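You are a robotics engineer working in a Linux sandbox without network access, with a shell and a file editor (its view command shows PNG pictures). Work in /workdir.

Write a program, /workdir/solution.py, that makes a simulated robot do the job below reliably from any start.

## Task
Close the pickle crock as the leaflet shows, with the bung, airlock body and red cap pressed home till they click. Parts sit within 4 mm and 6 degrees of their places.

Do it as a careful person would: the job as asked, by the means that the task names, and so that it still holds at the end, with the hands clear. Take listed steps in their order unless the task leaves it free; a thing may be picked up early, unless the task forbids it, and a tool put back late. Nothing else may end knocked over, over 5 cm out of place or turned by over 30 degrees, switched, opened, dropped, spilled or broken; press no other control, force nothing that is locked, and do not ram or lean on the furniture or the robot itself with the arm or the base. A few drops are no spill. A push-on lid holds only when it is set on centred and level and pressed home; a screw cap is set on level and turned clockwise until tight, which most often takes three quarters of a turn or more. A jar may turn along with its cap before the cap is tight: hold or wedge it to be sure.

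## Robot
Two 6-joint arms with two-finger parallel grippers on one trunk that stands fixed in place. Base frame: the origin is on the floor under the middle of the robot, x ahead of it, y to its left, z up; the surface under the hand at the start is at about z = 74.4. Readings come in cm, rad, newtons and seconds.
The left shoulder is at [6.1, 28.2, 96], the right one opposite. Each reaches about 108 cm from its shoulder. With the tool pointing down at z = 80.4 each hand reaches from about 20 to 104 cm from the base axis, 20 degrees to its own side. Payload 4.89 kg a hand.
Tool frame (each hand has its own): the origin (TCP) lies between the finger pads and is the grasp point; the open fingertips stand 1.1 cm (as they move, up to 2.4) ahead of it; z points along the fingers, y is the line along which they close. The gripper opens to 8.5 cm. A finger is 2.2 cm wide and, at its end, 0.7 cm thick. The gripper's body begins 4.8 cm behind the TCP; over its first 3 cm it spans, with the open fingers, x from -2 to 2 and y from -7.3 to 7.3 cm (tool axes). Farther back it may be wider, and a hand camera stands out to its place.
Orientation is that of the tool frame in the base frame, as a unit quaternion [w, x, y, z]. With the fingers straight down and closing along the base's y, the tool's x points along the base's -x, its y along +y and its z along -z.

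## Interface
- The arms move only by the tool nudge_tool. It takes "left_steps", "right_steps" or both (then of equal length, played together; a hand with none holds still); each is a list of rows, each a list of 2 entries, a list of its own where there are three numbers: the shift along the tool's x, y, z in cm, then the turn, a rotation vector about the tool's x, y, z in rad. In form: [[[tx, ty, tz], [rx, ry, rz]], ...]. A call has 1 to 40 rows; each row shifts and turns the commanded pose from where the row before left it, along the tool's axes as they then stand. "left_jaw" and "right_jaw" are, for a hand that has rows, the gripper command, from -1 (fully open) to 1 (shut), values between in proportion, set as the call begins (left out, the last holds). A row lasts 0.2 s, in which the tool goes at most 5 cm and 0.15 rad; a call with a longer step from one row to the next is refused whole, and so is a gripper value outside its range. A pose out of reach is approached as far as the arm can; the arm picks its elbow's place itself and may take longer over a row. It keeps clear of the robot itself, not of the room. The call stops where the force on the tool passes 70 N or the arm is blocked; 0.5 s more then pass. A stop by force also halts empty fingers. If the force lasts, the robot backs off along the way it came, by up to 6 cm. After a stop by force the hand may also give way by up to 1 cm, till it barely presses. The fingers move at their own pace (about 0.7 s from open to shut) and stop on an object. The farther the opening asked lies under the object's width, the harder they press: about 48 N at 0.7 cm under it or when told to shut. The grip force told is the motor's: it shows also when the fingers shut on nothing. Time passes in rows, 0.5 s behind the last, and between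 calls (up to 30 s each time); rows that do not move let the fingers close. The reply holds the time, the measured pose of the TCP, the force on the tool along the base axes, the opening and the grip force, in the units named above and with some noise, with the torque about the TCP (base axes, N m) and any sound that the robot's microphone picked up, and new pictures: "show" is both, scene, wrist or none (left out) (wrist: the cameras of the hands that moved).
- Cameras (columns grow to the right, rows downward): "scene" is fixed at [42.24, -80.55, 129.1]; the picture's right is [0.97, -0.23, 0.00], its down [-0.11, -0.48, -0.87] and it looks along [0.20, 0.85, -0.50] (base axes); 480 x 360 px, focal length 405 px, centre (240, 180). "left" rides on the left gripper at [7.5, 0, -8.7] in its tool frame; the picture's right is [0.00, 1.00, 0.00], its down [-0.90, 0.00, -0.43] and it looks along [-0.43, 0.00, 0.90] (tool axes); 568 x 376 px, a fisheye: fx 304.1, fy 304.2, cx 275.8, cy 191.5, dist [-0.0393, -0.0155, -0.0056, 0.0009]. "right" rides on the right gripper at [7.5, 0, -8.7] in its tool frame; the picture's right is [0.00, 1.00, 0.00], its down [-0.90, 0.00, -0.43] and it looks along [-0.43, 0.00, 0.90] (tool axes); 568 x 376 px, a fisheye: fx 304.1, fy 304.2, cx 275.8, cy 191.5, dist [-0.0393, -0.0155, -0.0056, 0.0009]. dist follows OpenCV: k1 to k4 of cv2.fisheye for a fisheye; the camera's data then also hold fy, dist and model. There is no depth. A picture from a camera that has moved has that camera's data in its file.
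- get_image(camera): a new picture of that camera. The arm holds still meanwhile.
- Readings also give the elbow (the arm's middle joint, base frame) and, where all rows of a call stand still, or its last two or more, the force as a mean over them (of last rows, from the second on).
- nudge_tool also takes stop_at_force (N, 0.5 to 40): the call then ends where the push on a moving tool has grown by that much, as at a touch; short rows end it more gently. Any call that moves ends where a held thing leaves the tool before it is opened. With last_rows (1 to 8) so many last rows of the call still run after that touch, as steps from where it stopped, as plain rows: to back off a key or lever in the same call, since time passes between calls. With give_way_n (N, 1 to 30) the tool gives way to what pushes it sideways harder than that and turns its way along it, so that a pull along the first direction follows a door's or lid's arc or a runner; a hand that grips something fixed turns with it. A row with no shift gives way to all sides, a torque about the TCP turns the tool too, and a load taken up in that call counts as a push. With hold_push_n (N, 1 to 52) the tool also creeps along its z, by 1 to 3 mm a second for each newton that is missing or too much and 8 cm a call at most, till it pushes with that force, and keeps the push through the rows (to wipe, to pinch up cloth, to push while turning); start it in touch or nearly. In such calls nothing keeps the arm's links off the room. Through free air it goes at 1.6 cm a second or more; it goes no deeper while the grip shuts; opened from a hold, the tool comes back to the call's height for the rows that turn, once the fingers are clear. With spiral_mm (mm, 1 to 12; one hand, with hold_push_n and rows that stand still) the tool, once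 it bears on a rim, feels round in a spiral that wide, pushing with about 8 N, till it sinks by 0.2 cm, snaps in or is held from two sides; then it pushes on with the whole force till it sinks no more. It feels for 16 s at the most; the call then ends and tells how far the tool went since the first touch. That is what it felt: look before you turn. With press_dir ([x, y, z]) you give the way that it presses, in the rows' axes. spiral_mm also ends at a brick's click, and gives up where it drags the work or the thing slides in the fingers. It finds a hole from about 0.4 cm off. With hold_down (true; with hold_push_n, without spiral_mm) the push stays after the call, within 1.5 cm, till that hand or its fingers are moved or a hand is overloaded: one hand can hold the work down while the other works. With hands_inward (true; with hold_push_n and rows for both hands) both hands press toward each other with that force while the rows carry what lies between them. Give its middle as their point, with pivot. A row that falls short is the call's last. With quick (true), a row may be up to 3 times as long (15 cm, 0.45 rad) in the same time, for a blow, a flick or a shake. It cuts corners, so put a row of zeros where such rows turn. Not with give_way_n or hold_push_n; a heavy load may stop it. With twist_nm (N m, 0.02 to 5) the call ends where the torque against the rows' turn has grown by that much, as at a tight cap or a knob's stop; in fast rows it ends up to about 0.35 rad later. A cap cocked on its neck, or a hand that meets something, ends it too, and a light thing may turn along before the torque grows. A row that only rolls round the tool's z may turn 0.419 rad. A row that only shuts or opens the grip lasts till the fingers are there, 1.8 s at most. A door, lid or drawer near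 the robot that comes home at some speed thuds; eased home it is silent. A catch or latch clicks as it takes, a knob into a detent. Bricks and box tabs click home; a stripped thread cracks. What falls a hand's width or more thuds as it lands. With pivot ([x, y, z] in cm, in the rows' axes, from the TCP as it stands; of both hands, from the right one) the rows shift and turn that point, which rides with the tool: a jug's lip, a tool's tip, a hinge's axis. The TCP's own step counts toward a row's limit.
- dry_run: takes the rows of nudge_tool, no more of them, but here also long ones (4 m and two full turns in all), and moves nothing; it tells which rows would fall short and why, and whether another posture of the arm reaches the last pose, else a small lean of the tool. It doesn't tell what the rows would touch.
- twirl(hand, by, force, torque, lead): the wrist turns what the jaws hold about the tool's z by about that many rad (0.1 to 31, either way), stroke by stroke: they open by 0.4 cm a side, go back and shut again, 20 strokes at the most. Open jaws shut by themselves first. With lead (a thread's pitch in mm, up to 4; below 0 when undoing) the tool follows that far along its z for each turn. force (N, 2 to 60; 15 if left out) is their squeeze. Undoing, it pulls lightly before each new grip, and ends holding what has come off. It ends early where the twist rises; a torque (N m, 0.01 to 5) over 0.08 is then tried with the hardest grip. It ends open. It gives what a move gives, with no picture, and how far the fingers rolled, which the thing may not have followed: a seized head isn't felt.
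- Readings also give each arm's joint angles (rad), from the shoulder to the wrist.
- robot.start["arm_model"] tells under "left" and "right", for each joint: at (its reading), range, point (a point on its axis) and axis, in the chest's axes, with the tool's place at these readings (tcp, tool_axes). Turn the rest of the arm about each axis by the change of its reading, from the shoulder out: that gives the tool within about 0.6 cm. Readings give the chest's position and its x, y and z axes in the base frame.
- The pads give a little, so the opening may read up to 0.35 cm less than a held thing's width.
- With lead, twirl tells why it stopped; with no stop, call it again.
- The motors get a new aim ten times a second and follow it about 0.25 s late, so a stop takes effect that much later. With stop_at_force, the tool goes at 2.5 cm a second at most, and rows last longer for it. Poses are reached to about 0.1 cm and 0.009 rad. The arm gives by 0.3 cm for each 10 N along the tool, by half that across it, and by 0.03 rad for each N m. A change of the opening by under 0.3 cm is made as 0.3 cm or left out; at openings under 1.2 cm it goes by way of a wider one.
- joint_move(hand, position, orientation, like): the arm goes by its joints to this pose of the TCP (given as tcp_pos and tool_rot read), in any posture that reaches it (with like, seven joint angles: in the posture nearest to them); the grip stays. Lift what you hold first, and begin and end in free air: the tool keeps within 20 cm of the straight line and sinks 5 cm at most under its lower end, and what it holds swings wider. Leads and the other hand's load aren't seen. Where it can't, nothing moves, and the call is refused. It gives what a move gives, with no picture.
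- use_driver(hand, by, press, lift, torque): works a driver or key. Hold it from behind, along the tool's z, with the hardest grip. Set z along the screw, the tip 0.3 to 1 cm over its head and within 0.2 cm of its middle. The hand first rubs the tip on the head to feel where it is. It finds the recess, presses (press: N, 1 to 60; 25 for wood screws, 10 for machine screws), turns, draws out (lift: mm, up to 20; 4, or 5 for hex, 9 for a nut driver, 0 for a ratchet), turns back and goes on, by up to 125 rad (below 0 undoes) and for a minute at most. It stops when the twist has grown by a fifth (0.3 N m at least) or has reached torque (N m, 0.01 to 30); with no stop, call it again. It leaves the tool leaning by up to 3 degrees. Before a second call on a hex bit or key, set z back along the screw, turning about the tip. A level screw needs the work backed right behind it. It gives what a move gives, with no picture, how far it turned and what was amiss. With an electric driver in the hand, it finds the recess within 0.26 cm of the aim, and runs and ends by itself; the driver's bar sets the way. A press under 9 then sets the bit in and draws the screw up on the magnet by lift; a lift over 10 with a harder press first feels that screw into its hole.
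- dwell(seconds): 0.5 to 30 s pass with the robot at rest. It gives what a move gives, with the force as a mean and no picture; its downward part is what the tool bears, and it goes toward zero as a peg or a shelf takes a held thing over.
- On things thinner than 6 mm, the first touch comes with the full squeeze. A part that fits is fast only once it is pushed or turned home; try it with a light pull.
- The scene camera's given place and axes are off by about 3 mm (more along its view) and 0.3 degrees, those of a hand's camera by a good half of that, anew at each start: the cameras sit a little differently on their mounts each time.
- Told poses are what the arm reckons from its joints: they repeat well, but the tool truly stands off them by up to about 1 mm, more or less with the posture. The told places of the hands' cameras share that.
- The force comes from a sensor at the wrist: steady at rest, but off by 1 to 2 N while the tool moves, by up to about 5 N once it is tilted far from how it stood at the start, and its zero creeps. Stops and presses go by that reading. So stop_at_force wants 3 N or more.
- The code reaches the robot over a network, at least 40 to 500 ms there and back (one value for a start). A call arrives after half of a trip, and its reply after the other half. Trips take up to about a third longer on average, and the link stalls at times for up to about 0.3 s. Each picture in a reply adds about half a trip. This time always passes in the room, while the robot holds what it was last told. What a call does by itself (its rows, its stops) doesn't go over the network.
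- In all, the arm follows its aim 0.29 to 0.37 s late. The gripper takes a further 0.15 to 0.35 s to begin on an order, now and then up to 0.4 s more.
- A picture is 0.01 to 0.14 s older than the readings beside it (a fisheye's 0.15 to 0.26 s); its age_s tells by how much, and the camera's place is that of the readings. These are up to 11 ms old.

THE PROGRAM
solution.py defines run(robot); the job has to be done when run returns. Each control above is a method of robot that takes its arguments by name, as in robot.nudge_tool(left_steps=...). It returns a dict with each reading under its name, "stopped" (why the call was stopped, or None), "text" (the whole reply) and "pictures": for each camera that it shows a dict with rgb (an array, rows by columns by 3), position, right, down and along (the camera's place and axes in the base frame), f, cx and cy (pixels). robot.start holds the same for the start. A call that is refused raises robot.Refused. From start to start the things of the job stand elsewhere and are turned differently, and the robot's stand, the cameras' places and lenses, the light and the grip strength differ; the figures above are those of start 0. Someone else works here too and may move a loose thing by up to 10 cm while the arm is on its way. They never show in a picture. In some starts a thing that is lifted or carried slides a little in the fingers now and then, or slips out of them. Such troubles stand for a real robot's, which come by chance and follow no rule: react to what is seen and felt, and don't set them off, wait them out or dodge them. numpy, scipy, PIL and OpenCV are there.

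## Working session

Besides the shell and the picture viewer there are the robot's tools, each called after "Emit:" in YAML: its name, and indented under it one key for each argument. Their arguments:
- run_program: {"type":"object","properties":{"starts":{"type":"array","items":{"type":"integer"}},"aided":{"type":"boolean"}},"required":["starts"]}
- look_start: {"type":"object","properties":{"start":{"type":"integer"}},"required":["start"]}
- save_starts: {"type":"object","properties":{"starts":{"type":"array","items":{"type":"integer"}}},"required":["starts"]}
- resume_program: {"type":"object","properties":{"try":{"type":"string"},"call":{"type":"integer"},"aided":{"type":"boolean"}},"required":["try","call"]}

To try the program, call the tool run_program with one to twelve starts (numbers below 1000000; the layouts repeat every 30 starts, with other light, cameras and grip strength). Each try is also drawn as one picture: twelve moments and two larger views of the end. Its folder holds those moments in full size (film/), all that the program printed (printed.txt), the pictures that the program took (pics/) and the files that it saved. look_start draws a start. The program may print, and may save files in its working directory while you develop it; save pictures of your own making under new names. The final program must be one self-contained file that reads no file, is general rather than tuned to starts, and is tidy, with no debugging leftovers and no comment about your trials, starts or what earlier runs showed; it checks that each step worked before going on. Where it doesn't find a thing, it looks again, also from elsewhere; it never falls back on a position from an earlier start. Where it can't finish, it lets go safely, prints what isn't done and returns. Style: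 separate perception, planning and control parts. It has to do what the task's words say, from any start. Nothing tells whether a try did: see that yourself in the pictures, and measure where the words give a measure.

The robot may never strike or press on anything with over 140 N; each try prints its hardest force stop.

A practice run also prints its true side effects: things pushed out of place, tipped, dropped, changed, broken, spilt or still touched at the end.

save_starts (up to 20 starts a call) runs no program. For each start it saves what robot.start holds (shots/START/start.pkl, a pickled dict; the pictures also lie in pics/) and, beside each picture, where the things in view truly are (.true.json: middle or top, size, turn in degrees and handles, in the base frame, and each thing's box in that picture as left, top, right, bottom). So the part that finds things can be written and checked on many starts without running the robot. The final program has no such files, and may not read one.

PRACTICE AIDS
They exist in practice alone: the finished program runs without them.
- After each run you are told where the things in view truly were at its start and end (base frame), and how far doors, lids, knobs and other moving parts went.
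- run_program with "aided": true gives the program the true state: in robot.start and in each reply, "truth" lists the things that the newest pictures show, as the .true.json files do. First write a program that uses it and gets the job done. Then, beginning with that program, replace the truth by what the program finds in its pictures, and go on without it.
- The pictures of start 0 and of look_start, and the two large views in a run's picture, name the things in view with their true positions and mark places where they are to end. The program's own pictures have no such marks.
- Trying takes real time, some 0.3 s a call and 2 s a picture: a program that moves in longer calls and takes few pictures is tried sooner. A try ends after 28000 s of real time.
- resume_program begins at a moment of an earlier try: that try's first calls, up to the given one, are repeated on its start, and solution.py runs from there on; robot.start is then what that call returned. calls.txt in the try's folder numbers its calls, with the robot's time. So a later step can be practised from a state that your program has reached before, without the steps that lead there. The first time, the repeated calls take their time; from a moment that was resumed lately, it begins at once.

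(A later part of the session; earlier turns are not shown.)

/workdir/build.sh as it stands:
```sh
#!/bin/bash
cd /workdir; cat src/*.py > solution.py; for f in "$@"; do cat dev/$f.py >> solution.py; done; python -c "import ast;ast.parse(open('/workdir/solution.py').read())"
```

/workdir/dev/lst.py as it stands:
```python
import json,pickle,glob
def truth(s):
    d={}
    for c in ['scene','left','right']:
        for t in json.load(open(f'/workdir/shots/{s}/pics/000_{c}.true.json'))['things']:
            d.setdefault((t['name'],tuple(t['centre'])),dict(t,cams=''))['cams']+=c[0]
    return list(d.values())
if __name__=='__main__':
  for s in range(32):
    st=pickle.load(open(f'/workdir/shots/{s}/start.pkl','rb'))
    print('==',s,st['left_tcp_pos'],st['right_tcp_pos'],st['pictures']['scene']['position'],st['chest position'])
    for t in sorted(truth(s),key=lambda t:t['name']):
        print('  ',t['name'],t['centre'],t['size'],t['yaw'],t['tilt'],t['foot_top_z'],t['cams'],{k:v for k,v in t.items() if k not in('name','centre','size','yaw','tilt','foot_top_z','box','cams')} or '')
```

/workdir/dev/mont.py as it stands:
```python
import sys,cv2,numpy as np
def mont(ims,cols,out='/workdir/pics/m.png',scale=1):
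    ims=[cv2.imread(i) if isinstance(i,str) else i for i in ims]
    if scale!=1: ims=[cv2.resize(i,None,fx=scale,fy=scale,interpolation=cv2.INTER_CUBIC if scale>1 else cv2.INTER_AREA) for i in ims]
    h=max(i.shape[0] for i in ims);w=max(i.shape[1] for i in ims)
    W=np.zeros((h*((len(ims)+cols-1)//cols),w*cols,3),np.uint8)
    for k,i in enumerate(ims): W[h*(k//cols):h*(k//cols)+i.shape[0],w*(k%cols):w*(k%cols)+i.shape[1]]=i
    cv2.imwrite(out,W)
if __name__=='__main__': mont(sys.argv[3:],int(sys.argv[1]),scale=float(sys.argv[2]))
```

```bash
cd /workdir; cat src/e_control.py src/f_job.py
```

```text
# ======================================================================================
# Control: moving a hand, gripping, feeling and pressing
# ======================================================================================

STILL = [[0.0, 0.0, 0.0], [0.0, 0.0, 0.0]]
MOST_ROWS = 40
LONGEST_SHIFT, LONGEST_TURN = 4.2, 0.145
ARRIVED = 0.6
TOUCH_FORCE = 5.0
FIRM_SQUEEZE = 45.0
PRESS_FORCES = (15.0, 28.0, 40.0, 52.0)
ARM_STIFFNESS = 19.4


class Mishap(Exception):
    """Something did not go as planned, so the job has to look again."""


def jaw_for(opening):
    return float(np.clip(1 - 2 * opening / FULL_OPENING, -1, 1))


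def rows_needed(start, goal, shift=LONGEST_SHIFT):
    return int(max(norm(goal.p - start.p) / shift, norm(rotvec(start.R.T @ goal.R)) / LONGEST_TURN)) + 1


def between(start, goal, share):
    return Pose(start.p + share * (goal.p - start.p), start.R @ turn(share * rotvec(start.R.T @ goal.R)))


def straight(start, goal, count):
    return [between(start, goal, (k + 1) / count) for k in range(count)]


def nudge(robot, hands, **arguments):
    try:
        return robot.nudge_tool(**arguments)
    except robot.Refused as refusal:
        for hand in hands:
            hand.forget_aim()
        raise Mishap(f"a move was refused ({refusal})") from refusal


class Hand:
    """One arm with its readings, its commanded pose (aim) and the part it holds (in the tool frame)."""

    def __init__(self, robot, side):
        self.robot, self.side = robot, side
        self.mount = None
        self.held = None
        self.width = 0.0
        self.clicked = False
        self.readings = 0
        self.read(robot.start)

    def read(self, reply, in_touch=False):
        """Take in a reply. The commanded pose is not told: it is averaged from poses reached in free air."""
        w, x, y, z = reply[f"{self.side}_tool_rot"]
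        self.pose = Pose(np.array(reply[f"{self.side}_tcp_pos"], float), Rotation.from_quat([x, y, z, w]).as_matrix())
        self.opening = reply[f"{self.side}_grip_width"]
        self.squeeze = reply[f"{self.side}_grip_force"]
        if not in_touch:
            self.readings += 1
            self.aim = between(self.aim, self.pose, 1 / self.readings) if self.readings > 1 else self.pose

    def forget_aim(self):
        self.aim, self.readings = self.pose, 0

    def view(self, reply):
        picture = reply["pictures"][self.side]
        tool = Pose(np.array(reply[f"{self.side}_tcp_pos"], float), told_camera(picture).R @ CAMERA_AXES)
        return View(picture, tool.times(self.mount), tool, reply[f"{self.side}_grip_width"])

    def rows_through(self, poses):
        rows = []
        for pose in poses:
            rows.append([self.aim.inward(pose.p).tolist(), rotvec(self.aim.R.T @ pose.R).tolist()])
            self.aim = pose
        return rows

    def send(self, rows, opening=None, in_touch=False, **options):
        if opening is not None:
            options[f"{self.side}_jaw"] = jaw_for(opening)
        reply = nudge(self.robot, [self], **{f"{self.side}_steps": rows}, **options)
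        self.read(reply, in_touch)
        self.clicked |= any(sound in (reply.get("heard") or "") for sound in ("snap", "click"))
        if self.held and (not self.grips(self.held.shape) or "left the tool" in (reply["stopped"] or "")):
            name, self.held = self.held.shape.name, None
            self.forget_aim()
            raise Mishap(f"the {name} slipped out of the fingers")
        return reply

    def check_arrival(self, reply):
        if not reply["stopped"] and norm(self.pose.p - self.aim.p) > ARRIVED:
            reply = self.send([STILL] * 3, in_touch=True)
        if reply["stopped"] or norm(self.pose.p - self.aim.p) > ARRIVED:
            self.forget_aim()
            raise Mishap(f"the {self.side} hand did not get where it was sent ({reply['stopped'] or 'fell short'})")

    def follow(self, poses, opening=None):
        """Go through closely spaced poses in free air, leaving out those that lie on the way anyhow."""
        kept = [self.aim]
        for pose, following in zip(poses, poses[1:]):
            detour = norm(pose.p - kept[-1].p) + norm(following.p - pose.p) - norm(following.p - kept[-1].p)
            if detour > 0.05 or rows_needed(kept[-1], following) > 1:
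                kept += straight(kept[-1], pose, rows_needed(kept[-1], pose))
        kept += straight(kept[-1], poses[-1], rows_needed(kept[-1], poses[-1]))
        for first in range(1, len(kept), MOST_ROWS):
            self.check_arrival(self.send(self.rows_through(kept[first:first + MOST_ROWS]), opening))

    def move(self, goal, shift=1.5):
        self.check_arrival(self.send(self.rows_through(straight(self.aim, goal, rows_needed(self.aim, goal, shift)))))

    def rise(self, distance):
        """Go straight up, gently at first. The first row also takes back what a press left in the aim."""
        here = Pose(at_height(self.aim.p, self.pose.p[2]), self.aim.R)
        heights = [h for h in (0.3, 0.8, *np.arange(1.6, distance, 1.5)) if h < distance] + [distance]
        self.check_arrival(self.send(self.rows_through([here.shifted(UP * height) for height in heights])))

    def lower(self, goal):
        """Go straight down to a pose, or until the hand stops twice at one height; tells whether it bears."""
        for _ in range(4):
            before = self.pose.p[2]
            above = Pose(at_height(goal.p, self.aim.p[2]), goal.R)
            poses = straight(above, goal, min(rows_needed(above, goal, 0.35), MOST_ROWS))
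            if not self.send(self.rows_through(poses), in_touch=True, stop_at_force=TOUCH_FORCE)["stopped"]:
                return False
            self.aim, self.readings = Pose(at_height(goal.p, self.pose.p[2]), goal.R), min(self.readings, 2)
            if before - self.pose.p[2] < 0.12:
                break
        return True

    def look(self):
        """A view from this hand's camera and one from the fixed camera."""
        reply = self.send([STILL] * 2, in_touch=True, show="both")
        fixed = reply["pictures"]["scene"]
        return self.view(reply), View(fixed, told_camera(fixed))

    def grips(self, shape):
        give = 1.3 if shape is BUNG else 0.5
        return self.squeeze > 2.5 and max(self.width - give, 0.4) < self.opening < self.width + 0.4

    def take(self, part, makeshift):
        """Close on a part that lies between the fingers; a makeshift hold is as wide as it turns out."""
        grip, opening = GRIPS[part.shape], self.opening
        self.send([STILL] * 2, 0.0 if makeshift else grip.width - grip.squeeze, in_touch=True)
        self.width = self.opening if makeshift else grip.width
        if not self.grips(part.shape):
            self.send([STILL], opening, in_touch=True)
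            raise Mishap(f"the fingers did not get hold of the {part.shape.name}")
        self.held = in_tool(part, self.pose) if makeshift else squared_up(in_tool(part, self.pose))

    @property
    def load(self):
        """The held part where it is now."""
        return in_base(self.held, self.pose)

    def let_go(self, gap):
        """Open by a gap; gives the part as it was left."""
        part, self.held = self.load, None
        self.send([STILL] * 2, self.width + gap, in_touch=True)
        return part

    def push(self, force, **options):
        """Press straight down, gripping a held part firmly; the aim then lies as much deeper as the arm gives."""
        if self.held and self.squeeze < FIRM_SQUEEZE:
            self.send([STILL] * 2, 0.0, in_touch=True)
        self.send([STILL] * 8, in_touch=True, hold_push_n=force, press_dir=(-UP @ self.aim.R).tolist(), **options)
        self.aim, self.readings = Pose(self.pose.p - UP * force / ARM_STIFFNESS, self.aim.R), 0

    def press_home(self):
        """Press harder and harder until something clicks."""
        for force in PRESS_FORCES:
            if not self.clicked:
                self.push(force)

    def ease_aside(self, shift, opening=None):
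        """Take the load off the hand and move it level."""
        here = Pose(self.pose.p, self.aim.R)
        self.send(self.rows_through([here] + straight(here, here.shifted(shift), 4)), opening, in_touch=True)


def move_together(robot, hands, goals, **options):
    """Move both hands, open, on straight lines."""
    count = max(rows_needed(hand.aim, goal) for hand, goal in zip(hands, goals))
    for hand, goal in zip(hands, goals):
        options[f"{hand.side}_steps"] = hand.rows_through(straight(hand.aim, goal, count)) + [STILL] * 2
        options[f"{hand.side}_jaw"] = jaw_for(FULL_OPENING)
    reply = nudge(robot, hands, **options)
    for hand in hands:
        if reply["stopped"]:
            hand.forget_aim()
        hand.read(reply)
    return reply


# ======================================================================================
# The job: the leaflet's steps in their order, each checked and retried
# ======================================================================================

MOST_TRIES = 14
MOST_SEARCHES = 4


class Job:
    """One hand works at a time while the other stays parked."""

    def __init__(self, robot):
        self.robot = robot
        self.hands = {side: Hand(robot, side) for side in SIDES}
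        self.hand = self.hands["left"]
        self.planner = Planner(robot.start)
        self.scene = None
        self.steps = list(STEPS)
        self.left_on_crock = False

    # ---- getting about

    def travel(self, goal, opening=None):
        hand = self.hand
        poses = self.planner.route(hand.side, hand.aim, goal, opening or hand.opening, hand.held)
        if poses is None:
            raise Mishap(f"the {hand.side} hand has no clear way")
        hand.follow(poses, opening)

    def park(self):
        self.travel(parking(self.hand.side))

    def change_hand(self, side):
        if side != self.hand.side:
            self.park()
            self.hand = self.hands[side]

    # ---- looking

    def survey(self, replies=()):
        """Look over the whole worktop with both hands, which start and end high up."""
        hands, replies = list(self.hands.values()), list(replies)
        for goals in zip(*(survey_stations(side) for side in SIDES)):
            replies.append(move_together(self.robot, hands, goals, show="wrist"))
        move_together(self.robot, hands, [parking(side) for side in SIDES])
        for hand in hands:
            hand.mount = hand.mount or find_mount([reply["pictures"][hand.side] for reply in replies])
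        views = [hand.view(reply) for hand in hands for reply in replies]
        scene = read_scene(views, [step.shape for step in self.steps], self.scene)
        if scene is None:
            raise Mishap("the crock is not to be seen")
        self.scene = self.planner.scene = scene
        return views

    def search(self, shape, views):
        """Look for a missing part in the places that the views do not show well."""
        scene, tried = self.scene, []
        chart = TableMap(views, scene.table, scene.stack)
        while len(tried) < MOST_SEARCHES and not scene.loose_parts(shape):
            tried.append(chart.blind_spot(scene.things(), scene.crock.middle, tried))
            chart = TableMap(chart.views + self.look_at(tried[-1], 28, 1), scene.table, scene.stack)
            scene.loose += filter(None, [chart.find(shape, scene.things())])

    def look(self):
        """A view from the working hand; on the side it notes whether the crock has been moved."""
        views = self.hand.look()
        self.scene.follow_crock(views, [self.hand.load] if self.hand.held else [])
        return views[0]

    def look_at(self, point, distance, count):
        """Views of a point from several sides."""
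        views = []
        for _ in range(count):
            for side, pose in self.planner.viewpoints(point, distance, self.hand.side, views)[:5]:
                start = self.hand.aim if side == self.hand.side else parking(side)
                if self.planner.route(side, start, pose, FULL_OPENING):
                    self.change_hand(side)
                    self.travel(pose, FULL_OPENING)
                    views.append(self.look())
                    break
        return views

    def inspect(self, part):
        """Look at a loose part closely, to tell how it lies."""
        found = find_closely(part, self.look_at(part.middle, 19, 2), self.scene)
        if found is None:
            raise Mishap(f"the {part.shape.name} is no longer where it was seen")
        return self.scene.update(part, found)

    def next_part(self, step):
        """The loose part for a step: one that lies on the crock, or else the nearest."""
        parts = self.scene.loose_parts(step.shape)
        if not parts:
            raise Mishap(f"the {step.name} is not to be seen")
        return min(parts, key=lambda part: (not self.scene.on_crock(part), norm(part.middle - self.hand.pose.p)))

    # ---- handling

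    def pick(self, part, transfer):
        self.change_hand(transfer.side)
        hand = self.hand
        opening = transfer.pinch + PINCH_PLAY if transfer.pinch else GRIPS[part.shape].width + GRASP_PLAY
        self.travel(transfer.grasp.shifted(UP * HOVER), opening)
        found = find_near(part, [self.look()], 1.2, self.scene.stack)
        if found is None:
            raise Mishap(f"the {part.shape.name} is no longer where it was seen")
        self.scene.update(part, found)
        grasp = found.pose.times(part.pose.inverse()).times(transfer.grasp)
        hand.move(grasp.shifted(UP * (HOVER - 1.5)))
        try:
            if hand.lower(grasp) and hand.pose.p[2] > grasp.p[2] + 0.4:
                raise Mishap(f"the fingers met something on their way to the {part.shape.name}")
            hand.take(found, makeshift=transfer.pinch > 0)
            self.scene.update(found, None)
            self.left_on_crock = self.scene.on_crock(found)
        finally:
            hand.rise(HOVER)

    def set_down(self, step, spot):
        """Set the held part on the table."""
        hand = self.hand
        pose = self.planner.stopover_pose(hand.side, step, hand.held, spot, hand.pose)
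        if pose is None:
            raise Mishap(f"there is no room to set the {step.name} down")
        self.travel(pose.shifted(UP * HOVER))
        self.check_hold(self.look())
        pose = tool_for(hand.held, spot, yaw_of(pose))
        hand.move(pose.shifted(UP * (HOVER - 1.5)))
        self.put_down(pose if spot.bottom > self.scene.table + 1 else pose.shifted(UP * -0.6))

    def pull_clear(self, spot):
        """Set the held part on the table without turning it."""
        pose = self.hand.aim.shifted(spot.middle - self.hand.load.middle)
        self.travel(pose.shifted(UP * HOVER / 2))
        self.put_down(pose.shifted(UP * -0.6))

    def put_down(self, lowest):
        """Lower the held part until it rests, let go of it and draw back."""
        self.hand.lower(lowest)
        self.scene.loose.append(self.hand.let_go(GRASP_PLAY).resting(self.scene.table))
        self.left_on_crock = False
        self.hand.rise(HOVER)

    def check_hold(self, view):
        """Note how the held part sits in the fingers now."""
        part = find_in_hand(in_base(self.hand.held, view.tool), view)
        self.hand.held = in_tool(part, view.tool)
        return part

    def line_up(self, step):
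        """Carry the held part over its seat and look at both; gives the tool pose that takes it home."""
        hand = self.hand
        for _ in range(4):
            costs = self.planner.seating_costs(hand.side, step, hand.held)
            if not np.isfinite(costs.min()):
                break
            yaw = YAWS[costs.argmin()]
            expected = tool_for(hand.held, seat_of(step, self.scene), yaw)
            self.travel(sighting(step, expected))
            view = self.look()
            held = [self.check_hold(view)]
            self.scene.follow_crock([view], held)
            seen = self.scene.refit([view], held, step.guide)
            seated = tool_for(hand.held, seat_of(step, self.scene), yaw)
            if seen and norm(seated.p - expected.p) < 1.0:
                return seated
        raise Mishap(f"the {step.name} could not be lined up with its seat")

    def caught(self, step):
        """Whether the held part is still outside its seat, and not just because the fingertips bear on the rim."""
        hand = self.hand
        foot = hand.load.pose.p[2]
        if step.release > step.home:
            foot = min(foot, hand.pose.p[2] - fingertip(hand.opening) - GRIPS[step.shape].low)
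        return foot > self.scene.table + step.entered

    def set_in(self, step):
        """Lower the held part into its seat; if it catches on an edge, feel for the way in or look again.

        The cap is not felt in at once: that would drag the airlock aside, and its skirt guides it under a push.
        """
        hand = self.hand
        for earlier_tries in range(3):
            seated = self.line_up(step)
            over, lowest = seated.shifted(UP * (step.clear - step.home)), seated.shifted(UP * -0.6)
            hand.move(over.shifted(UP * 1.7))
            hand.lower(over.shifted(UP * 0.6))
            hand.forget_aim()
            bears = hand.lower(lowest)
            if self.caught(step) and step.shape is CAP:
                hand.push(PRESS_FORCES[0])
            if self.caught(step) and (earlier_tries or step.shape in (BUNG, BODY)):
                hand.push(8.0, spiral_mm=4)
                bears = hand.lower(Pose(at_height(hand.pose.p, lowest.p[2]), lowest.R))
            if (bears or hand.clicked) and not self.caught(step):
                return seated
            hand.rise(over.p[2] + 2 - hand.pose.p[2])
        raise Mishap(f"the {step.name} does not go in")

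    def fit(self, step):
        """Set the held part in, press it home if it is a push fit, let go; gives a view of the result."""
        hand = self.hand
        self.left_on_crock = True
        seated = self.set_in(step)
        if step.snaps:
            hand.press_home()
            off_axis = at_height(hand.load.middle - self.scene.crock.middle, 0)
            if norm(off_axis) > 0.2:
                hand.ease_aside(-0.8 * off_axis)
        hand.let_go(0.5 if step.shape is WEIGHT else 0.9)
        above = sighting(step, seated).shifted(UP * 1.5)
        hand.rise(above.p[2] - hand.pose.p[2])
        hand.follow([above], FULL_OPENING)
        return self.look()

    def press_from_above(self, step):
        """Press on top of a part that stands in its seat, with the fingertips."""
        opening = 2.4 if step.shape is BODY else 1.3
        choice = self.planner.pressing(seat_of(step, self.scene), opening, self.hand.side)
        if choice is None:
            raise Mishap(f"neither hand can press on the {step.name}")
        self.change_hand(choice[0])
        self.travel(choice[1].shifted(UP * 3), opening)
        if self.hand.lower(choice[1].shifted(UP * -0.7)):
            self.hand.press_home()
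            self.hand.ease_aside(np.zeros(3), opening + 1.0)
        self.hand.rise(3.0)

    def check_seat(self, step, views):
        """Whether the step's part is home. If it lies on the crock in some other way, it is noted as loose."""
        scene = self.scene
        scene.refit(views, [seat_of(step, scene)])
        seat = seat_of(step, scene)
        part = seat if self.clicked else find_on_crock(seat, views, scene.table + step.clear, scene.stack)
        if part is None:
            return False
        if step.snaps and not self.clicked and sits_in(part, seat):
            self.press_from_above(step)
        home = self.clicked if step.snaps else sits_in(part, seat)
        if home:
            scene.fitted.append(scene.measured(seat, views) or seat)
        else:
            scene.loose.append(part)
        return home

    # ---- the course of the job

    @property
    def clicked(self):
        return self.steps[0].snaps and any(hand.clicked for hand in self.hands.values())

    def set_aside(self, step):
        """Free the hand: set its part on a free place, or failing that on whatever lies under it."""
        hand = self.hand
        spot = self.planner.spare_spot(hand.side, hand.load, hand.held)
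        try:
            if spot:
                self.set_down(step, spot)
        finally:
            if hand.held:
                self.put_down(hand.aim.shifted(hand.load.resting(self.scene.table - 0.6).middle - hand.load.middle))

    def find_again(self, step):
        """After a mishap, learn anew where things are; tells whether the step's part is home already."""
        scene = self.scene
        if self.hand.held:
            self.set_aside(step)
        on_table = [part for part in scene.loose if not scene.on_crock(part)]
        if self.left_on_crock:
            scene.loose = list(on_table)
            views = self.look_at(seat_of(step, scene).middle, 24, 2)
            if self.check_seat(step, views):
                return True
            astray = find_astray(step.shape, views, scene)
            if astray:
                scene.loose = on_table + [astray]
            if len(scene.loose) > len(on_table):
                return False
        self.park()
        views = self.survey()
        if not self.scene.loose_parts(step.shape):
            self.search(step.shape, views)
        return False

    def attempt(self, step, untouched):
        """Take the step's part once; tells whether it is home afterwards."""
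        part = self.next_part(step)
        if not (untouched and part.lean < 0.1 or self.scene.on_crock(part)):
            part = self.inspect(part)
        transfer = self.planner.transfer(part, step, self.hand.side)
        if transfer is None:
            raise Mishap(f"neither hand can take the {step.name} where it lies")
        self.pick(part, transfer)
        if transfer.pinch:
            self.pull_clear(transfer.stopover)
        elif transfer.stopover:
            self.set_down(step, transfer.stopover)
        elif not self.check_seat(step, [self.fit(step)]):
            raise Mishap(f"the {step.name} does not sit right")
        return transfer.stopover is None

    def do(self, step):
        """Carry out a step, with new tries after mishaps; tells whether it is done."""
        self.left_on_crock = unsure = False
        for hand in self.hands.values():
            hand.clicked = False
        for earlier_tries in range(MOST_TRIES):
            try:
                if self.scene is None:
                    self.survey([self.robot.start])
                elif unsure and self.find_again(step):
                    return True
                if self.attempt(step, untouched=earlier_tries == 0):
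                    return True
                unsure = False
            except Mishap as mishap:
                print(f"Looking again: {mishap}.")
                unsure = True
        return False

    def run(self):
        while self.steps and self.do(self.steps[0]):
            self.steps.pop(0)
        try:
            if self.hand.held:
                self.set_aside(self.steps[0])
            if self.scene:
                self.park()
        except Mishap as mishap:
            print(f"Not cleared away: {mishap}.")
        if self.steps:
            print("Not done: " + ", ".join(step.name for step in self.steps) + ".")
        else:
            print("The crock is closed.")


def run(robot):
    Job(robot).run()
```

```bash
cd /workdir; ./build.sh; wc -l solution.py; cat dev/wrap.py; cat dev/inject.py; cat dev/f1.py; cat dev/lg.sh
```

```text
1971 solution.py


# ---------------- dev wrapper (never part of the final file) ----------------
import re as _re, pickle as _pk, time as _tm, traceback as _tb
np.set_printoptions(suppress=True, precision=2, linewidth=200)
_N={'pickle crock':CROCK,'brine plate':PLATE,'crock weight':WEIGHT,'crock gasket':GASKET,'crock lid':LID,'airlock float':FLOAT,'rubber bung':BUNG,'airlock body':BODY,'airlock cap':CAP,'airlock holder':HOLDER}
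_L=[]; _REC=[]; _S={'truth':[], 'n':0,'job':None}
def _log(*a): _L.append(' '.join(str(x) for x in a))
def _err(th):
    if th is None: return 'None'
    T=[t for t in _S['truth'] if _N.get(t['name']) is th.shape]
    s=f'{th.shape.name}@{th.middle} lean{np.degrees(th.lean):.0f}'
    if T:
        t=min(T,key=lambda t:norm(np.array(t['centre'])-th.middle)); s+=f" ERR{th.middle-t['centre']} truetilt{t['tilt']}"
    return s
def _raw(t): return t and (t.shape.name,t.pose.p,t.pose.R)
def _foot(rep,h):
    j=_S['job']; H=j.hands[h].held
    if not H: return ''
    q=rep[h+'_tool_rot']; t=in_base(H,Pose(np.array(rep[h+'_tcp_pos']),Rotation.from_quat([*q[1:],q[0]]).as_matrix())); d=t.pose.p-j.scene.crock.pose.p
    return f'foot{d}' if norm(d[:2])<1.5 else ''
class _Robot:
    def __init__(s,r): s.r=r; s.start=r.start; s.Refused=r.Refused
    def __getattr__(s,k): return getattr(s.r,k)
    def nudge_tool(s,**k):
        rep=s.r.nudge_tool(**k); _S['n']+=1
        if rep.get('truth') is not None: _S['truth']=rep['truth']
        who='>'.join(f.name for f in _tb.extract_stack()[:-1] if f.name not in('run','do','send','<module>','<genexpr>','w','main','_run') and 'solution' in f.filename)
        h='left' if 'left_steps' in k else 'right'
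        o={a:(round(b,2) if isinstance(b,float) else b) for a,b in k.items() if a in('hold_push_n','spiral_mm')}
        _log(f"#{_S['n']} t{rep['time']} {h[0]} {who} n{len(k[h+'_steps'])}",o or '',rep[h+'_tcp_pos'],'F',rep[h+'_force'],'w',rep[h+'_grip_width'],rep[h+'_grip_force'],rep.get('heard') or '',_re.sub(r'stopped in row (\d+) .*force on the tool changed.*',r'TOUCH\1',rep['stopped'] or '')[:90], 'REACH' if 'out of reach' in rep['text'] else '',_foot(rep,h))
        if rep['pictures']:
            j=_S['job']; sc=j.scene
            _REC.append(dict(n=_S['n'],who=who,side=h,step=j.steps[0].name if j.steps else '',rep={a:({c:{e:f for e,f in d.items() if e!='rgb'} for c,d in b.items()} if a=='pictures' else b) for a,b in rep.items()},held=_raw(j.hand.held),
                stack=sc and [_raw(t) for t in sc.stack],loose=sc and [_raw(t) for t in sc.loose],fixtures=sc and [_raw(t) for t in sc.fixtures],table=sc and sc.table))
        return rep
def _watch(name,fmt):
    f=globals()[name]
    def w(*a,**k):
        r=f(*a,**k); _log('   ',name,fmt(r,*a)); return r
    globals()[name]=w
_watch('find_near',lambda r,t,v,reach,b=(),*a:f'{_err(r)} '+(f'moved{r.middle-t.middle} sc{edge_score(r,v,b):.2f}' if r else f'expected {_err(t)}'))
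_watch('find_on_crock',lambda r,t,v,top,b:f'{_err(r)} '+(f'off{r.middle-t.middle} sc{edge_score(r,v,b):.2f} col{colour_share(r,v,b):.2f}' if r else ''))
_watch('find_astray',lambda r,*a:_err(r))
_watch('find_closely',lambda r,p,v,sc:_err(r)+(f' sc{edge_score(r,v,sc.stack):.2f}' if r else ''))
_watch('find_in_hand',lambda r,t,v:f'{_err(r)} moved{(r.middle-t.middle)@v.tool.R} sc{edge_score(r,[v]):.2f}')
_watch('read_scene',lambda r,*a:r and f'table {r.table:.2f} '+'; '.join(f'{t.shape.name[-5:]}{t.middle[:2].round(1)}'+(f'L{np.degrees(t.lean):.0f}' if t.lean>.1 else '') for t in r.things()))
_print=print
def print(*a):
    _print(f"[#{_S['n']}]",*[str(x).replace('Looking again: ','') for x in a]); _log('!!!',*a)
    _S['msgs']=m=_S.get('msgs',[])+[a]
    if len(m)>3 and m[-4:]==[a]*4: raise SystemError('repeating')
def run(robot):
    j=_S['job']=Job(_Robot(robot)); t0=_tm.process_time()
    try: j.run()
    except SystemError: _print('GAVE UP')
    except Exception: print(_tb.format_exc())
    finally:
        _log('cpu',_tm.process_time()-t0)
        open('log.txt','w').write('\n'.join(_L)+'\n')
        _pk.dump(dict(rec=_REC,mounts={s:h.mount and (h.mount.p,h.mount.R) for s,h in j.hands.items()}),open('rec.pkl','wb'))


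# ---------------- dev fault injection (never part of the final file) ----------------
_F={'plan':None}
def _fault(job,kind):
    if _F['plan'] is None:
        _F['rng']=rng=np.random.default_rng(int(job.robot.start['pictures']['scene']['rgb'].sum())+SALT)
        _F['plan']={k:rng.choice(v) for k,v in FAULTS.items()}
    k=job.steps[0].name.split()[-1] if job.steps[0].name.split()[-1] in FAULTS else job.steps[0].name
    if _F['plan'].get(k)==kind:
        del _F['plan'][k]; print('INJECT',kind,k); return True
_travel=Job.travel
def _t(self,goal,opening=None):
    h=self.hand
    if h.held and _fault(self,'drop'):
        P=self.planner.route(h.side,h.aim,goal,h.opening,h.held)
        h.follow(P[:max(2,int(len(P)*_F['rng'].uniform(.3,1.05)))]); h.send([STILL],h.opening+1.5)
    if h.held and _fault(self,'crock'):
        self.scene.move_crock(self.scene.crock.shifted(heading(_F['rng'].uniform(0,7))*_F['rng'].uniform(2,10)))
        step=self.steps[0]; goal=sighting(step,tool_for(h.held,seat_of(step,self.scene),yaw_of(goal)))
    if h.held and _fault(self,'flip'):
        for yaw in _F['rng'].permutation(YAWS):
            p=Pose(h.aim.p+UP*5,tool_rotation(yaw,_F['rng'].choice([-1,1])*_F['rng'].uniform(1.5,1.9)))
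            if self.planner.clearance(h.side,[p],6)[0]>1 and self.planner.route(h.side,h.aim,p,6,h.held):
                _travel(self,p); h.send([STILL],h.opening+1.5)
    _travel(self,goal,opening)
Job.travel=_t
_setin=Job.set_in
def _si(self,step):
    h=self.hand
    if _fault(self,'askew'):
        s=self.line_up(step).shifted(heading(_F['rng'].uniform(0,7))*_F['rng'].uniform(.5,1.2))
        h.move(s.shifted(UP*(step.clear-step.home+1.5))); h.lower(s); h.send([STILL],h.opening+1.0,in_touch=True)
    return _setin(self,step)
Job.set_in=_si
_ph=Hand.press_home
def _p(self):
    if not (self.held and _fault(_S['job'],'nopress')): _ph(self)
Hand.press_home=_p
SALT=2
FAULTS={'plate':['drop','none'],'weight':['askew','none'],'gasket':['drop','none'],'bung':['drop','none'],'cap':['drop'],'float':['askew','none'],'body':['askew','none']}
#!/bin/bash
# lg.sh run from to
awk -v a=$2 -v b=$3 '/^#/{n=substr($1,2)+0} n>=a&&n<=b' /workdir/runs/$1/log.txt | sed -e 's/>nudge//; s/attempt>//; s/fit>set_in>//; s/ t[0-9.]* / /; s/line_up>//; s/travel>follow/go/; s/look>look/look/; s/stopped in row \([0-9]*\) ([a-z]* hand): the force on the tool changed.*/TOUCH\1/; s/truetilt/tt/; s/find_//; s/  */ /g' | cut -c1-${4:-150}
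```

Emit:
run_program:
  starts: [100,101]

```text
start 100: the program ran to its end; ended at 411 s after 196 calls; force stops 0; side effects: none; picture: runs/019_start100/film.png
truly, at the start (base frame, cm): pickle crock middle [63.0, 14.2, 80.3], turned 108.0 degrees; brine plate middle [71.3, 33.1, 75.5], turned 92.0 degrees; crock weight middle [76.7, 49.5, 73.9], turned 62.0 degrees; crock weight middle [52.3, 42.5, 73.9], turned 161.0 degrees; crock gasket middle [87.0, 36.3, 73.5], turned -80.0 degrees; crock lid middle [85.8, 17.5, 74.5], turned 177.0 degrees; airlock float middle [72.1, 4.3, 74.6], turned 36.0 degrees; rubber bung middle [87.7, 0.5, 74.3], turned 18.0 degrees; airlock body middle [82.4, -23.9, 74.8], turned -164.0 degrees; airlock cap middle [100.7, -0.9, 73.7], turned -72.0 degrees
truly, at the end (base frame, cm): pickle crock middle [63.0, 14.2, 80.3], turned 108.0 degrees; crock lid middle [63.0, 14.2, 88.4], turned 177.0 degrees; airlock float middle [63.0, 14.3, 94.0], turned -23.0 degrees; rubber bung middle [63.0, 14.2, 89.9], turned 33.0 degrees; airlock body middle [63.0, 14.2, 92.8], turned -121.0 degrees; airlock cap middle [63.0, 14.2, 96.2], turned -57.0 degrees
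The crock is closed.

start 101: the program ran to its end; ended at 502 s after 192 calls; force stops 0; side effects: none; picture: runs/019_start101/film.png
truly, at the start (base frame, cm): pickle crock middle [57.2, 0.2, 81.0], turned -23.0 degrees; brine plate middle [65.6, 16.9, 76.2], turned 140.0 degrees; crock weight middle [90.4, 27.7, 74.5], turned -2.0 degrees; crock weight middle [81.4, 31.3, 74.5], turned 129.0 degrees; crock gasket middle [84.6, 10.8, 74.1], turned -102.0 degrees; crock lid middle [81.1, -27.5, 75.1], turned -3.0 degrees; airlock float middle [71.6, -4.8, 75.3], turned 23.0 degrees; rubber bung middle [84.8, -4.7, 74.9], turned 74.0 degrees; airlock body middle [60.9, -24.9, 75.4], turned -85.0 degrees; airlock cap middle [69.0, -13.3, 74.4], turned 131.0 degrees; airlock holder middle [66.3, -34.6, 74.9], turned -103.0 degrees
truly, at the end (base frame, cm): pickle crock middle [57.2, 0.2, 81.0], turned -23.0 degrees; crock lid middle [57.3, 0.1, 89.0], turned 25.0 degrees; airlock float middle [57.2, 0.1, 94.6], turned 25.0 degrees; rubber bung middle [57.3, 0.1, 90.5], turned 84.0 degrees; airlock body middle [57.3, 0.2, 93.4], turned -136.0 degrees; airlock cap middle [57.3, 0.2, 96.8], turned 146.0 degrees
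Looking again: the bung is no longer where it was seen.
The crock is closed.
```

```bash
cd /workdir/dev; ./lg.sh 018_start8 8 45 190; echo; ./lg.sh 018_start21 120 140 190
```

```text
#8 r pick>look n2 [62.68, 14.55, 84.08] F [-0.4, 1.1, 0.0] w 3.13 0.1 
 near brine plate@[62.7 14.51 76.05] lean0 ERR[ 0.1 -0.09 -0.25] tt0 moved[ 0.07 -0.04 0. ] sc0.27
#9 r pick>move n2 [62.72, 14.5, 82.61] F [-0.3, 0.0, -1.0] w 3.13 0.1 
#10 r pick>lower n12 [62.72, 14.46, 78.61] F [0.1, 0.6, 0.2] w 3.13 0.1 
#11 r pick>take n2 [62.72, 14.46, 78.63] F [0.1, 0.5, 0.1] w 1.61 39.5 
#12 r pick>rise n6 [62.73, 14.48, 84.23] F [-0.1, 0.9, -1.9] w 1.61 39.3 
!!! INJECT drop plate
#13 r fit>_si>set_in>_t>follow n8 [70.02, 0.85, 97.31] F [0.2, -0.1, -0.9] w 1.61 39.2 
#14 r fit>_si>set_in>_t n1 [70.02, 0.87, 97.3] F [0.0, 0.7, -0.4] w 3.16 0.1 thud 
!!! Looking again: the brine plate slipped out of the fingers.
#15 r again>look_at>_t>go n5 [74.06, -11.68, 97.61] F [0.2, 0.7, -1.1] w 8.53 0.1 
#16 r again>look_at>look n2 [74.03, -11.64, 97.6] F [-0.3, 0.4, -0.9] w 8.53 0.1 
#17 r again>look_at>_t>go n14 [74.07, -11.64, 97.66] F [0.0, 0.6, -0.9] w 8.53 0.0 
#18 r again>look_at>look n2 [74.07, -11.64, 97.66] F [-0.1, 0.5, -0.8] w 8.53 0.0 
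 near crock@[ 74.03 -11.66 81.08] lean0 ERR[ 0.03 -0.16 -0.02] tt0 moved[-0.07 -0.04 0.23] sc0.53
 on_crock None 
 astray None
#19 r again>park>_t>go n18 [35.07, -38.93, 110.18] F [-0.1, 0.2, -0.9] w 8.53 0.0 
#20 l again>survey>move_together n11 [71.99, 38.99, 108.04] F [-0.3, -0.1, 0.2] w 8.53 0.1 
#21 l again>survey>move_together n8 [72.04, 14.0, 108.03] F [-0.5, 0.7, 0.4] w 8.53 0.1 
#22 l again>survey>move_together n9 [46.07, 14.0, 108.01] F [0.1, 0.0, 0.3] w 8.53 0.1 
#23 l again>survey>move_together n8 [46.05, 39.04, 108.0] F [-0.5, -0.4, 0.5] w 8.53 0.0 
#24 l again>survey>move_together n5 [35.01, 38.96, 109.98] F [0.2, -0.2, 0.4] w 8.53 0.0 
 read_scene table 73.78 crock[ 74. -11.6]; asket[83.3 11.8]; lid[ 88.3 -44.7]; plate[69.8 0.8]; eight[58.9 -2.2]; eight[81. 29.1]; d cap[ 49.6 -18.4]; float[ 57.2 -10.3]; bung[ 71.5 -52.2]; 
#25 r inspect>look_at>_t>go n21 [69.75, 2.34, 85.71] F [0.2, 0.4, -1.8] w 8.53 0.1 
#26 r inspect>look_at>look n2 [69.75, 2.34, 85.71] F [0.1, -0.1, -1.6] w 8.53 0.1 
#27 r inspect>look_at>_t>go n26 [70.57, -0.54, 85.65] F [0.1, 1.4, -0.8] w 8.53 0.1 
#28 r inspect>look_at>look n2 [70.58, -0.54, 85.68] F [0.1, 1.7, -0.8] w 8.53 0.0 
 closely brine plate@[69.76 0.69 76.28] lean0 ERR[ 0.06 -0.11 -0.02] tt0 sc0.48
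#29 r pick>_t>go n6 [69.76, 0.79, 84.36] F [-0.5, 0.5, -0.1] w 3.16 0.1 
#30 r pick>look n2 [69.74, 0.79, 84.34] F [-0.5, 0.2, -0.2] w 3.16 0.0 
 near brine plate@[69.74 0.69 76.28] lean0 ERR[ 0.04 -0.11 -0.02] tt0 moved[-0.03 0.01 0. ] sc0.44
#31 r pick>move n2 [69.72, 0.77, 82.81] F [-0.2, 0.2, -1.2] w 3.16 0.0 
#32 r pick>lower n12 [69.74, 0.77, 78.92] F [-0.3, 0.1, -0.9] w 3.16 0.2 
#33 r pick>take n2 [69.74, 0.77, 78.92] F [0.0, 0.3, -0.8] w 1.55 36.9 
#34 r pick>rise n6 [69.76, 0.76, 84.54] F [0.0, 0.0, -1.6] w 1.55 37.0 
!!! Looking again: the right hand has no clear way.
#35 r again>set_aside>put_down>lower n18 [69.79, 0.76, 78.91] F [-0.3, 0.4, -0.1] w 1.55 36.5 TOUCH18 
#36 r again>set_aside>put_down>lower n2 [69.79, 0.76, 78.91] F [-0.2, 0.4, -0.8] w 1.55 36.6 TOUCH2 
#37 r again>set_aside>put_down>let_go n2 [69.79, 0.77, 78.91] F [-0.2, 0.3, -0.3] w 3.16 0.1 
#38 r again>set_aside>put_down>rise n6 [69.75, 0.71, 84.41] F [0.0, 0.3, -0.8] w 3.16 0.1 
!!! Looking again: the right hand has no clear way.
#39 r again>park>_t>go n21 [35.14, -39.09, 109.95] F [-0.4, 0.5, -0.2] w 3.16 0.1 
#40 l again>survey>move_together n11 [72.08, 38.99, 107.98] F [-0.2, -0.2, 0.0] w 8.53 0.0 
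#41 l again>survey>move_together n8 [72.06, 14.03, 107.98] F [-0.1, -0.1, 0.2] w 8.53 0.1 
#42 l again>survey>move_together n9 [46.06, 13.97, 107.99] F [-0.2, -0.1, 0.8] w 8.53 0.0 
#43 l again>survey>move_together n8 [46.09, 38.96, 108.0] F [0.0, -0.1, 0.2] w 8.53 0.1 
#44 l again>survey>move_together n5 [35.06, 38.93, 110.02] F [0.2, 0.1, 0.4] w 8.53 0.0 
 read_scene table 73.78 crock[ 74. -11.6]; asket[83.3 11.8]; lid[ 88.2 -44.8]; plate[69.8 0.8]; eight[58.9 -2.2]; eight[81. 29.1]; d cap[ 49.6 -18.4]; float[ 57.1 -10.3]; bung[ 71.5 -52.1]; 
#45 r inspect>look_at>_t>go n21 [69.77, 2.38, 85.57] F [-0.8, 0.5, -1.0] w 8.53 0.1 

#120 r fit>_si>set_in>lower n4 [74.38, 10.32, 98.19] F [0.5, -0.1, 0.6] w 3.37 47.9 foot[ 0.04 0.03 18.68]
#121 r fit>_si>set_in>lower n10 [74.22, 10.32, 97.48] F [-0.5, -0.3, 0.0] w 3.37 47.3 TOUCH4 foot[-0.12 0.03 17.97]
#122 r fit>_si>set_in>lower n8 [74.22, 10.32, 97.5] F [0.3, -0.3, -0.4] w 3.37 47.5 TOUCH3 foot[-0.12 0.03 17.99]
#123 r fit>_si>set_in>push n8 {'hold_push_n': 8.0, 'spiral_mm': 4} [74.03, 10.16, 95.88] F [0.7, -2.8, 7.9] w 3.37 47.7 foot[-0.25 -0.1 16.37]
#124 r fit>_si>set_in>lower n2 [74.04, 10.17, 95.89] F [0.4, -1.0, 1.3] w 3.37 47.7 TOUCH2 foot[-0.22 -0.09 16.38]
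#125 r fit>_p>press_home>push n8 {'hold_push_n': 15.0} [74.01, 10.18, 95.87] F [1.8, -3.1, 13.7] w 3.37 48.3 foot[-0.23 -0.08 16.37]
#126 r fit>_p>press_home>push n8 {'hold_push_n': 28.0} [73.99, 10.12, 95.78] F [0.6, -3.5, 27.2] w 3.37 48.2 snap foot[-0.23 -0.11 16.28]
#127 r fit>ease_aside n5 [74.09, 10.27, 95.8] F [-2.5, -3.0, 4.1] w 3.37 47.9 foot[-0.2 0.02 16.29]
#128 r fit>let_go n2 [74.07, 10.28, 95.79] F [0.4, -0.2, 0.4] w 4.35 0.0 
#129 r fit>rise n6 [74.18, 10.29, 100.91] F [0.5, -0.1, -0.1] w 4.35 0.1 
#130 r fit>follow n1 [74.28, 10.38, 101.06] F [0.2, -0.4, 0.3] w 8.47 0.1 
#131 r fit>look n2 [74.28, 10.37, 101.06] F [0.4, -0.3, 0.1] w 8.47 0.1 
 near crock@[74.9 10.59 81.08] lean0 ERR[ 0. -0.01 -0.12] tt0 moved[-0. -0.03 0. ] sc0.48
 near airlock body@[74.89 10.77 93.48] lean0 ERR[ 0.09 0.07 -0.12] tt0 moved[0.04 0.13 0. ] sc0.49
#132 r pick>change_hand>park>_t>go n19 [35.0, -38.92, 109.94] F [0.5, 0.5, -0.1] w 8.47 0.1 
!!! Looking again: the left hand has no clear way.
#133 l again>park>_t>go n1 [34.84, 38.86, 110.04] F [-0.1, 0.6, 0.2] w 8.53 0.1 
#134 l again>survey>move_together n11 [71.88, 38.89, 108.11] F [-0.3, 0.5, 0.3] w 8.53 0.1 
#135 l again>survey>move_together n8 [71.85, 13.95, 108.08] F [-0.3, 0.5, -0.1] w 8.53 0.1 
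#136 l again>survey>move_together n9 [45.81, 13.97, 108.01] F [-0.1, 0.4, 0.6] w 8.53 0.1 
#137 l again>survey>move_together n8 [45.89, 38.94, 108.1] F [-0.1, 0.2, -0.1] w 8.53 0.2 
#138 l again>survey>move_together n5 [34.87, 38.89, 110.09] F [-0.1, 0.3, 0.2] w 8.53 0.1 
 read_scene table 73.78 crock[74.9 10.6]; plate[75. 10.6]; eight[75. 10.6]; eight[75. 10.6]; asket[74.9 10.8]; lid[74.8 10.7]; bung[74.8 10.7]; body[74.8 10.8]; d cap[49.3 -0.5]; float[ 57.2
#139 l inspect>look_at>_t>go n25 [57.77, -24.44, 84.73] F [1.1, 0.4, 0.2] w 8.53 0.2 
#140 l inspect>look_at>look n2 [57.76, -24.46, 84.72] F [1.0, 0.4, 0.1] w 8.53 0.0 
```

```bash
cd /workdir/dev; cat lib.py; cat ed.py; cat b5.py; cat b8.py
```

```text
import glob,pickle,sys,json,time,types
import numpy as np
src=''.join(open(f).read() for f in sorted(glob.glob('/workdir/src/*.py')))
open('/workdir/dev/sol.py','w').write(src)
from sol import *
import sol
from mont import mont
np.set_printoptions(suppress=True,precision=3,linewidth=170)
def q2R(q): return Rotation.from_quat([q[1],q[2],q[3],q[0]]).as_matrix()
TOLD={'left':np.array([7.409,.028,-8.643]),'right':np.array([7.659,.072,-8.795])}
NAMES={'pickle crock':CROCK,'brine plate':PLATE,'crock weight':WEIGHT,'crock gasket':GASKET,'crock lid':LID,'airlock float':FLOAT,'rubber bung':BUNG,'airlock body':BODY,'airlock cap':CAP,'airlock holder':HOLDER}
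def mkview(pic,h,mount,w=8.5):
    tool=told_camera(pic).times(Pose(TOLD[h],CAMERA_AXES.T).inverse())
    return View(pic,tool.times(mount),tool,w)
def tthing(t):
    sh=NAMES[t['name']]; R=turn(UP*np.radians(t['yaw']))@turn(X*np.radians(-t['tilt'])) if t['tilt']>20 else np.eye(3)
    return Thing(sh,Pose(np.array(t['centre'])-R[:,2]*sh.height/2,R))
def tablez(T): return np.mean([t['centre'][2]-t['size'][2]/2 for t in T if t['tilt']==0 and t['name'] in NAMES and t['foot_top_z'][0]<76])
def draw(view,things,blockers=(),s=1,im=None,col=(0,255,255),crop=None):
    if im is None: im=cv2.resize(view.picture['rgb'][...,::-1],None,fx=s,fy=s,interpolation=cv2.INTER_CUBIC)
    for t in things:
        for p in view.project(outline(t,view,blockers)[0]): cv2.circle(im,tuple((((p+.5)*s-.5)*16).astype(int).tolist()),12 if s>1.5 else 6,col,-1,cv2.LINE_AA,4)
    if crop is not None:
        c=view.project(things[0].middle)*s; im=cv2.getRectSubPix(im,(crop,crop),tuple(c.tolist()))
    return im
def survey(d):
    v=pickle.load(open(d+'/views.pkl','rb')); V=[]
    for h in SIDES:
        m=find_mount([r['pictures'][h] for r in v]); V+=[mkview(r['pictures'][h],h,m) for r in v]
    T={(t['name'],round(t['centre'][0]/3),round(t['centre'][1]/3)):t for r in v for t in r['truth']}
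    return V,list(T.values())
from lst import truth
def true_scene(s):
    T=truth(s); z=tablez(T)
    things=[tthing(t) for t in T if t['name'] in NAMES]
    fx=[t for t in things if t.shape is HOLDER]
    for t in T:
        if 'leaf' in t['name']:
            R=turn(UP*np.radians(t['yaw']+90)); fx.append(Thing(LEAFLET,Pose(at_height(np.array(t['centre'])-R[:,0]*9.65,z),R)))
    crock=[t for t in things if t.shape is CROCK][0]
    return Scene(crock,[],[t for t in things if t.shape not in (CROCK,HOLDER)],fx), pickle.load(open(f'/workdir/shots/{s}/start.pkl','rb'))
def yt(R):
    z=R[:,2]; y=R[:,1]; yaw=np.arctan2(-y[0],y[1]); Q=turn(-UP*yaw)@R@TOOL_DOWN
    return f'y{np.degrees(yaw):.0f} t{np.degrees(np.arctan2(Q[0,2],Q[2,2])):.0f}'
SH={s.name:s for s in (CROCK,PLATE,WEIGHT,GASKET,LID,BUNG,BODY,FLOAT,CAP,HOLDER,LEAFLET)}
def unraw(t): return t and Thing(SH[t[0]],Pose(t[1],t[2]))
class Rec:
    def __init__(s,d,r,mounts): s.__dict__.update(r); s.d=d; s.mounts=mounts; s.held=unraw(r['held']); s.stack=[unraw(t) for t in r['stack'] or []]; s.loose=[unraw(t) for t in r['loose'] or []]
    def pic(s,c):
        if 'rgb' in s.rep['pictures'][c]: return dict(s.rep['pictures'][c],rgb=cv2.imdecode(s.rep['pictures'][c]['rgb'],1))
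        return dict(s.rep['pictures'][c],rgb=np.ascontiguousarray(cv2.imread(f'{s.d}/pics/{s.num}_{c}.png')[...,::-1]))
    def view(s,h=None):
        h=h or s.side; p=s.pic(h)
        if h=='scene': return View(p,told_camera(p))
        tool=Pose(np.array(s.rep[h+'_tcp_pos']),told_camera(p).R@CAMERA_AXES)
        return View(p,tool.times(Pose(*s.mounts[h])),tool,s.rep[h+'_grip_width'])
    def true(s,shape,near=None):
        T=[t for t in s.rep.get('truth') or [] if NAMES.get(t['name']) is shape]
        if not T: return None
        return min(T,key=lambda t:0 if near is None else norm(np.array(t['centre'])-near))
def recs(pat):
    out=[]
    for d in sorted(glob.glob('/workdir/runs/'+pat)):
        try: D=pickle.load(open(d+'/rec.pkl','rb'))
        except FileNotFoundError: continue
        nums=sorted({f.split('/')[-1].split('_')[0] for f in glob.glob(d+'/pics/*.png')},key=int)[1:]
        out+=[Rec(d,dict(r,num=k),D['mounts']) for r,k in zip(D['rec'],nums[-len(D['rec']):])]
    return out
def label(im,t): cv2.putText(im,t,(3,14),0,.5,(0,0,255),1,cv2.LINE_AA); return im
SH[WORKTOP.name]=WORKTOP
def planner_of(r):
    s=int(r.d.split('start')[-1])%30
    P=Planner(pickle.load(open(f'/workdir/shots/{s}/start.pkl','rb')))
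    P.scene=Scene(r.stack[0],r.stack[1:],r.loose,[unraw(t) for t in r.fixtures]); return P
FILES={'a':'a_head','b':'b_view','c':'c_find','d':'d_plan','e':'e_control','f':'f_job'}
def path(k): return f'/workdir/src/{FILES[k]}.py' if k in FILES else k
def sub(k,a,b):
    s=open(path(k)).read(); assert s.count(a)==1,(k,a,s.count(a)); open(path(k),'w').write(s.replace(a,b))
def span(k,a,b,new):
    s=open(path(k)).read(); assert s.count(a)==1,(k,a,s.count(a)); i=s.index(a); j=s.index(b,i+1) if b else len(s); open(path(k),'w').write(s[:i]+new+s[j:])
from lib import *
# b5.py shape run:n,n,... -> crops with the program's belief
sh=globals()[sys.argv[1]]; ims=[]
for a in sys.argv[2:]:
    d,ns=a.split(':'); A=recs(d)
    for i,r in enumerate(A):
        if str(r.n) in ns.split(','):
            v=r.view(); t=r.true(sh); c=np.array(t['centre']); print(r.n,t['centre'],t['yaw'],t['tilt'],r.who[-30:])
            nx=A[min(i+1,len(A)-1)]; s=norm(v.camera.p-c)/7.5*2/max(2,sh.radius)
            bel=[in_base(r.held,v.tool)] if r.held else [p for p in nx.loose if p.shape is sh]
            im=draw(v,bel,s=s)
            ims.append(label(cv2.getRectSubPix(im,(300,300),tuple((v.project(c)*s).tolist())),f"{r.n} tt{t['tilt']}"))
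mont(ims,4)
from lib import *
ims=[]
for pat in sys.argv[1:]:
  A=recs(pat); seen=set()
  for a,b in zip(A,A[1:]):
    if 'again>look_at' in a.who and 'again>look_at' in b.who and a.d==b.d:
        sh=[s.shape for s in STEPS if s.name==a.step][0]
        t=a.true(sh,a.stack[0].middle+[3,-3,4]); there=t is not None and norm((t['centre']-a.stack[0].middle)[:2])<7.6
        key=(a.d,sh,there and tuple(t['centre']))
        if key in seen: continue
        seen.add(key); V=[a.view(),b.view()]; t0=time.time()
        g,sg,cs,th=find_astray(sh,V,planner_of(b).scene)
        print(a.d[-11:],a.n,sh.name,f"tt{t['tilt']} e{norm(g.middle-t['centre']):.2f}" if there else 'absent',f"| L{np.degrees(g.lean):.0f} sc{sg:.2f} col{cs:.2f} thr{th:.2f} {time.time()-t0:.0f}s")
        if there and norm((t['centre']-a.stack[0].middle)[:2])>1: ims+=[draw(v,[g],a.stack,s=1.5 if sh in DISCS else 2.5,crop=300) for v in V]
if ims: mont(ims,4)
```

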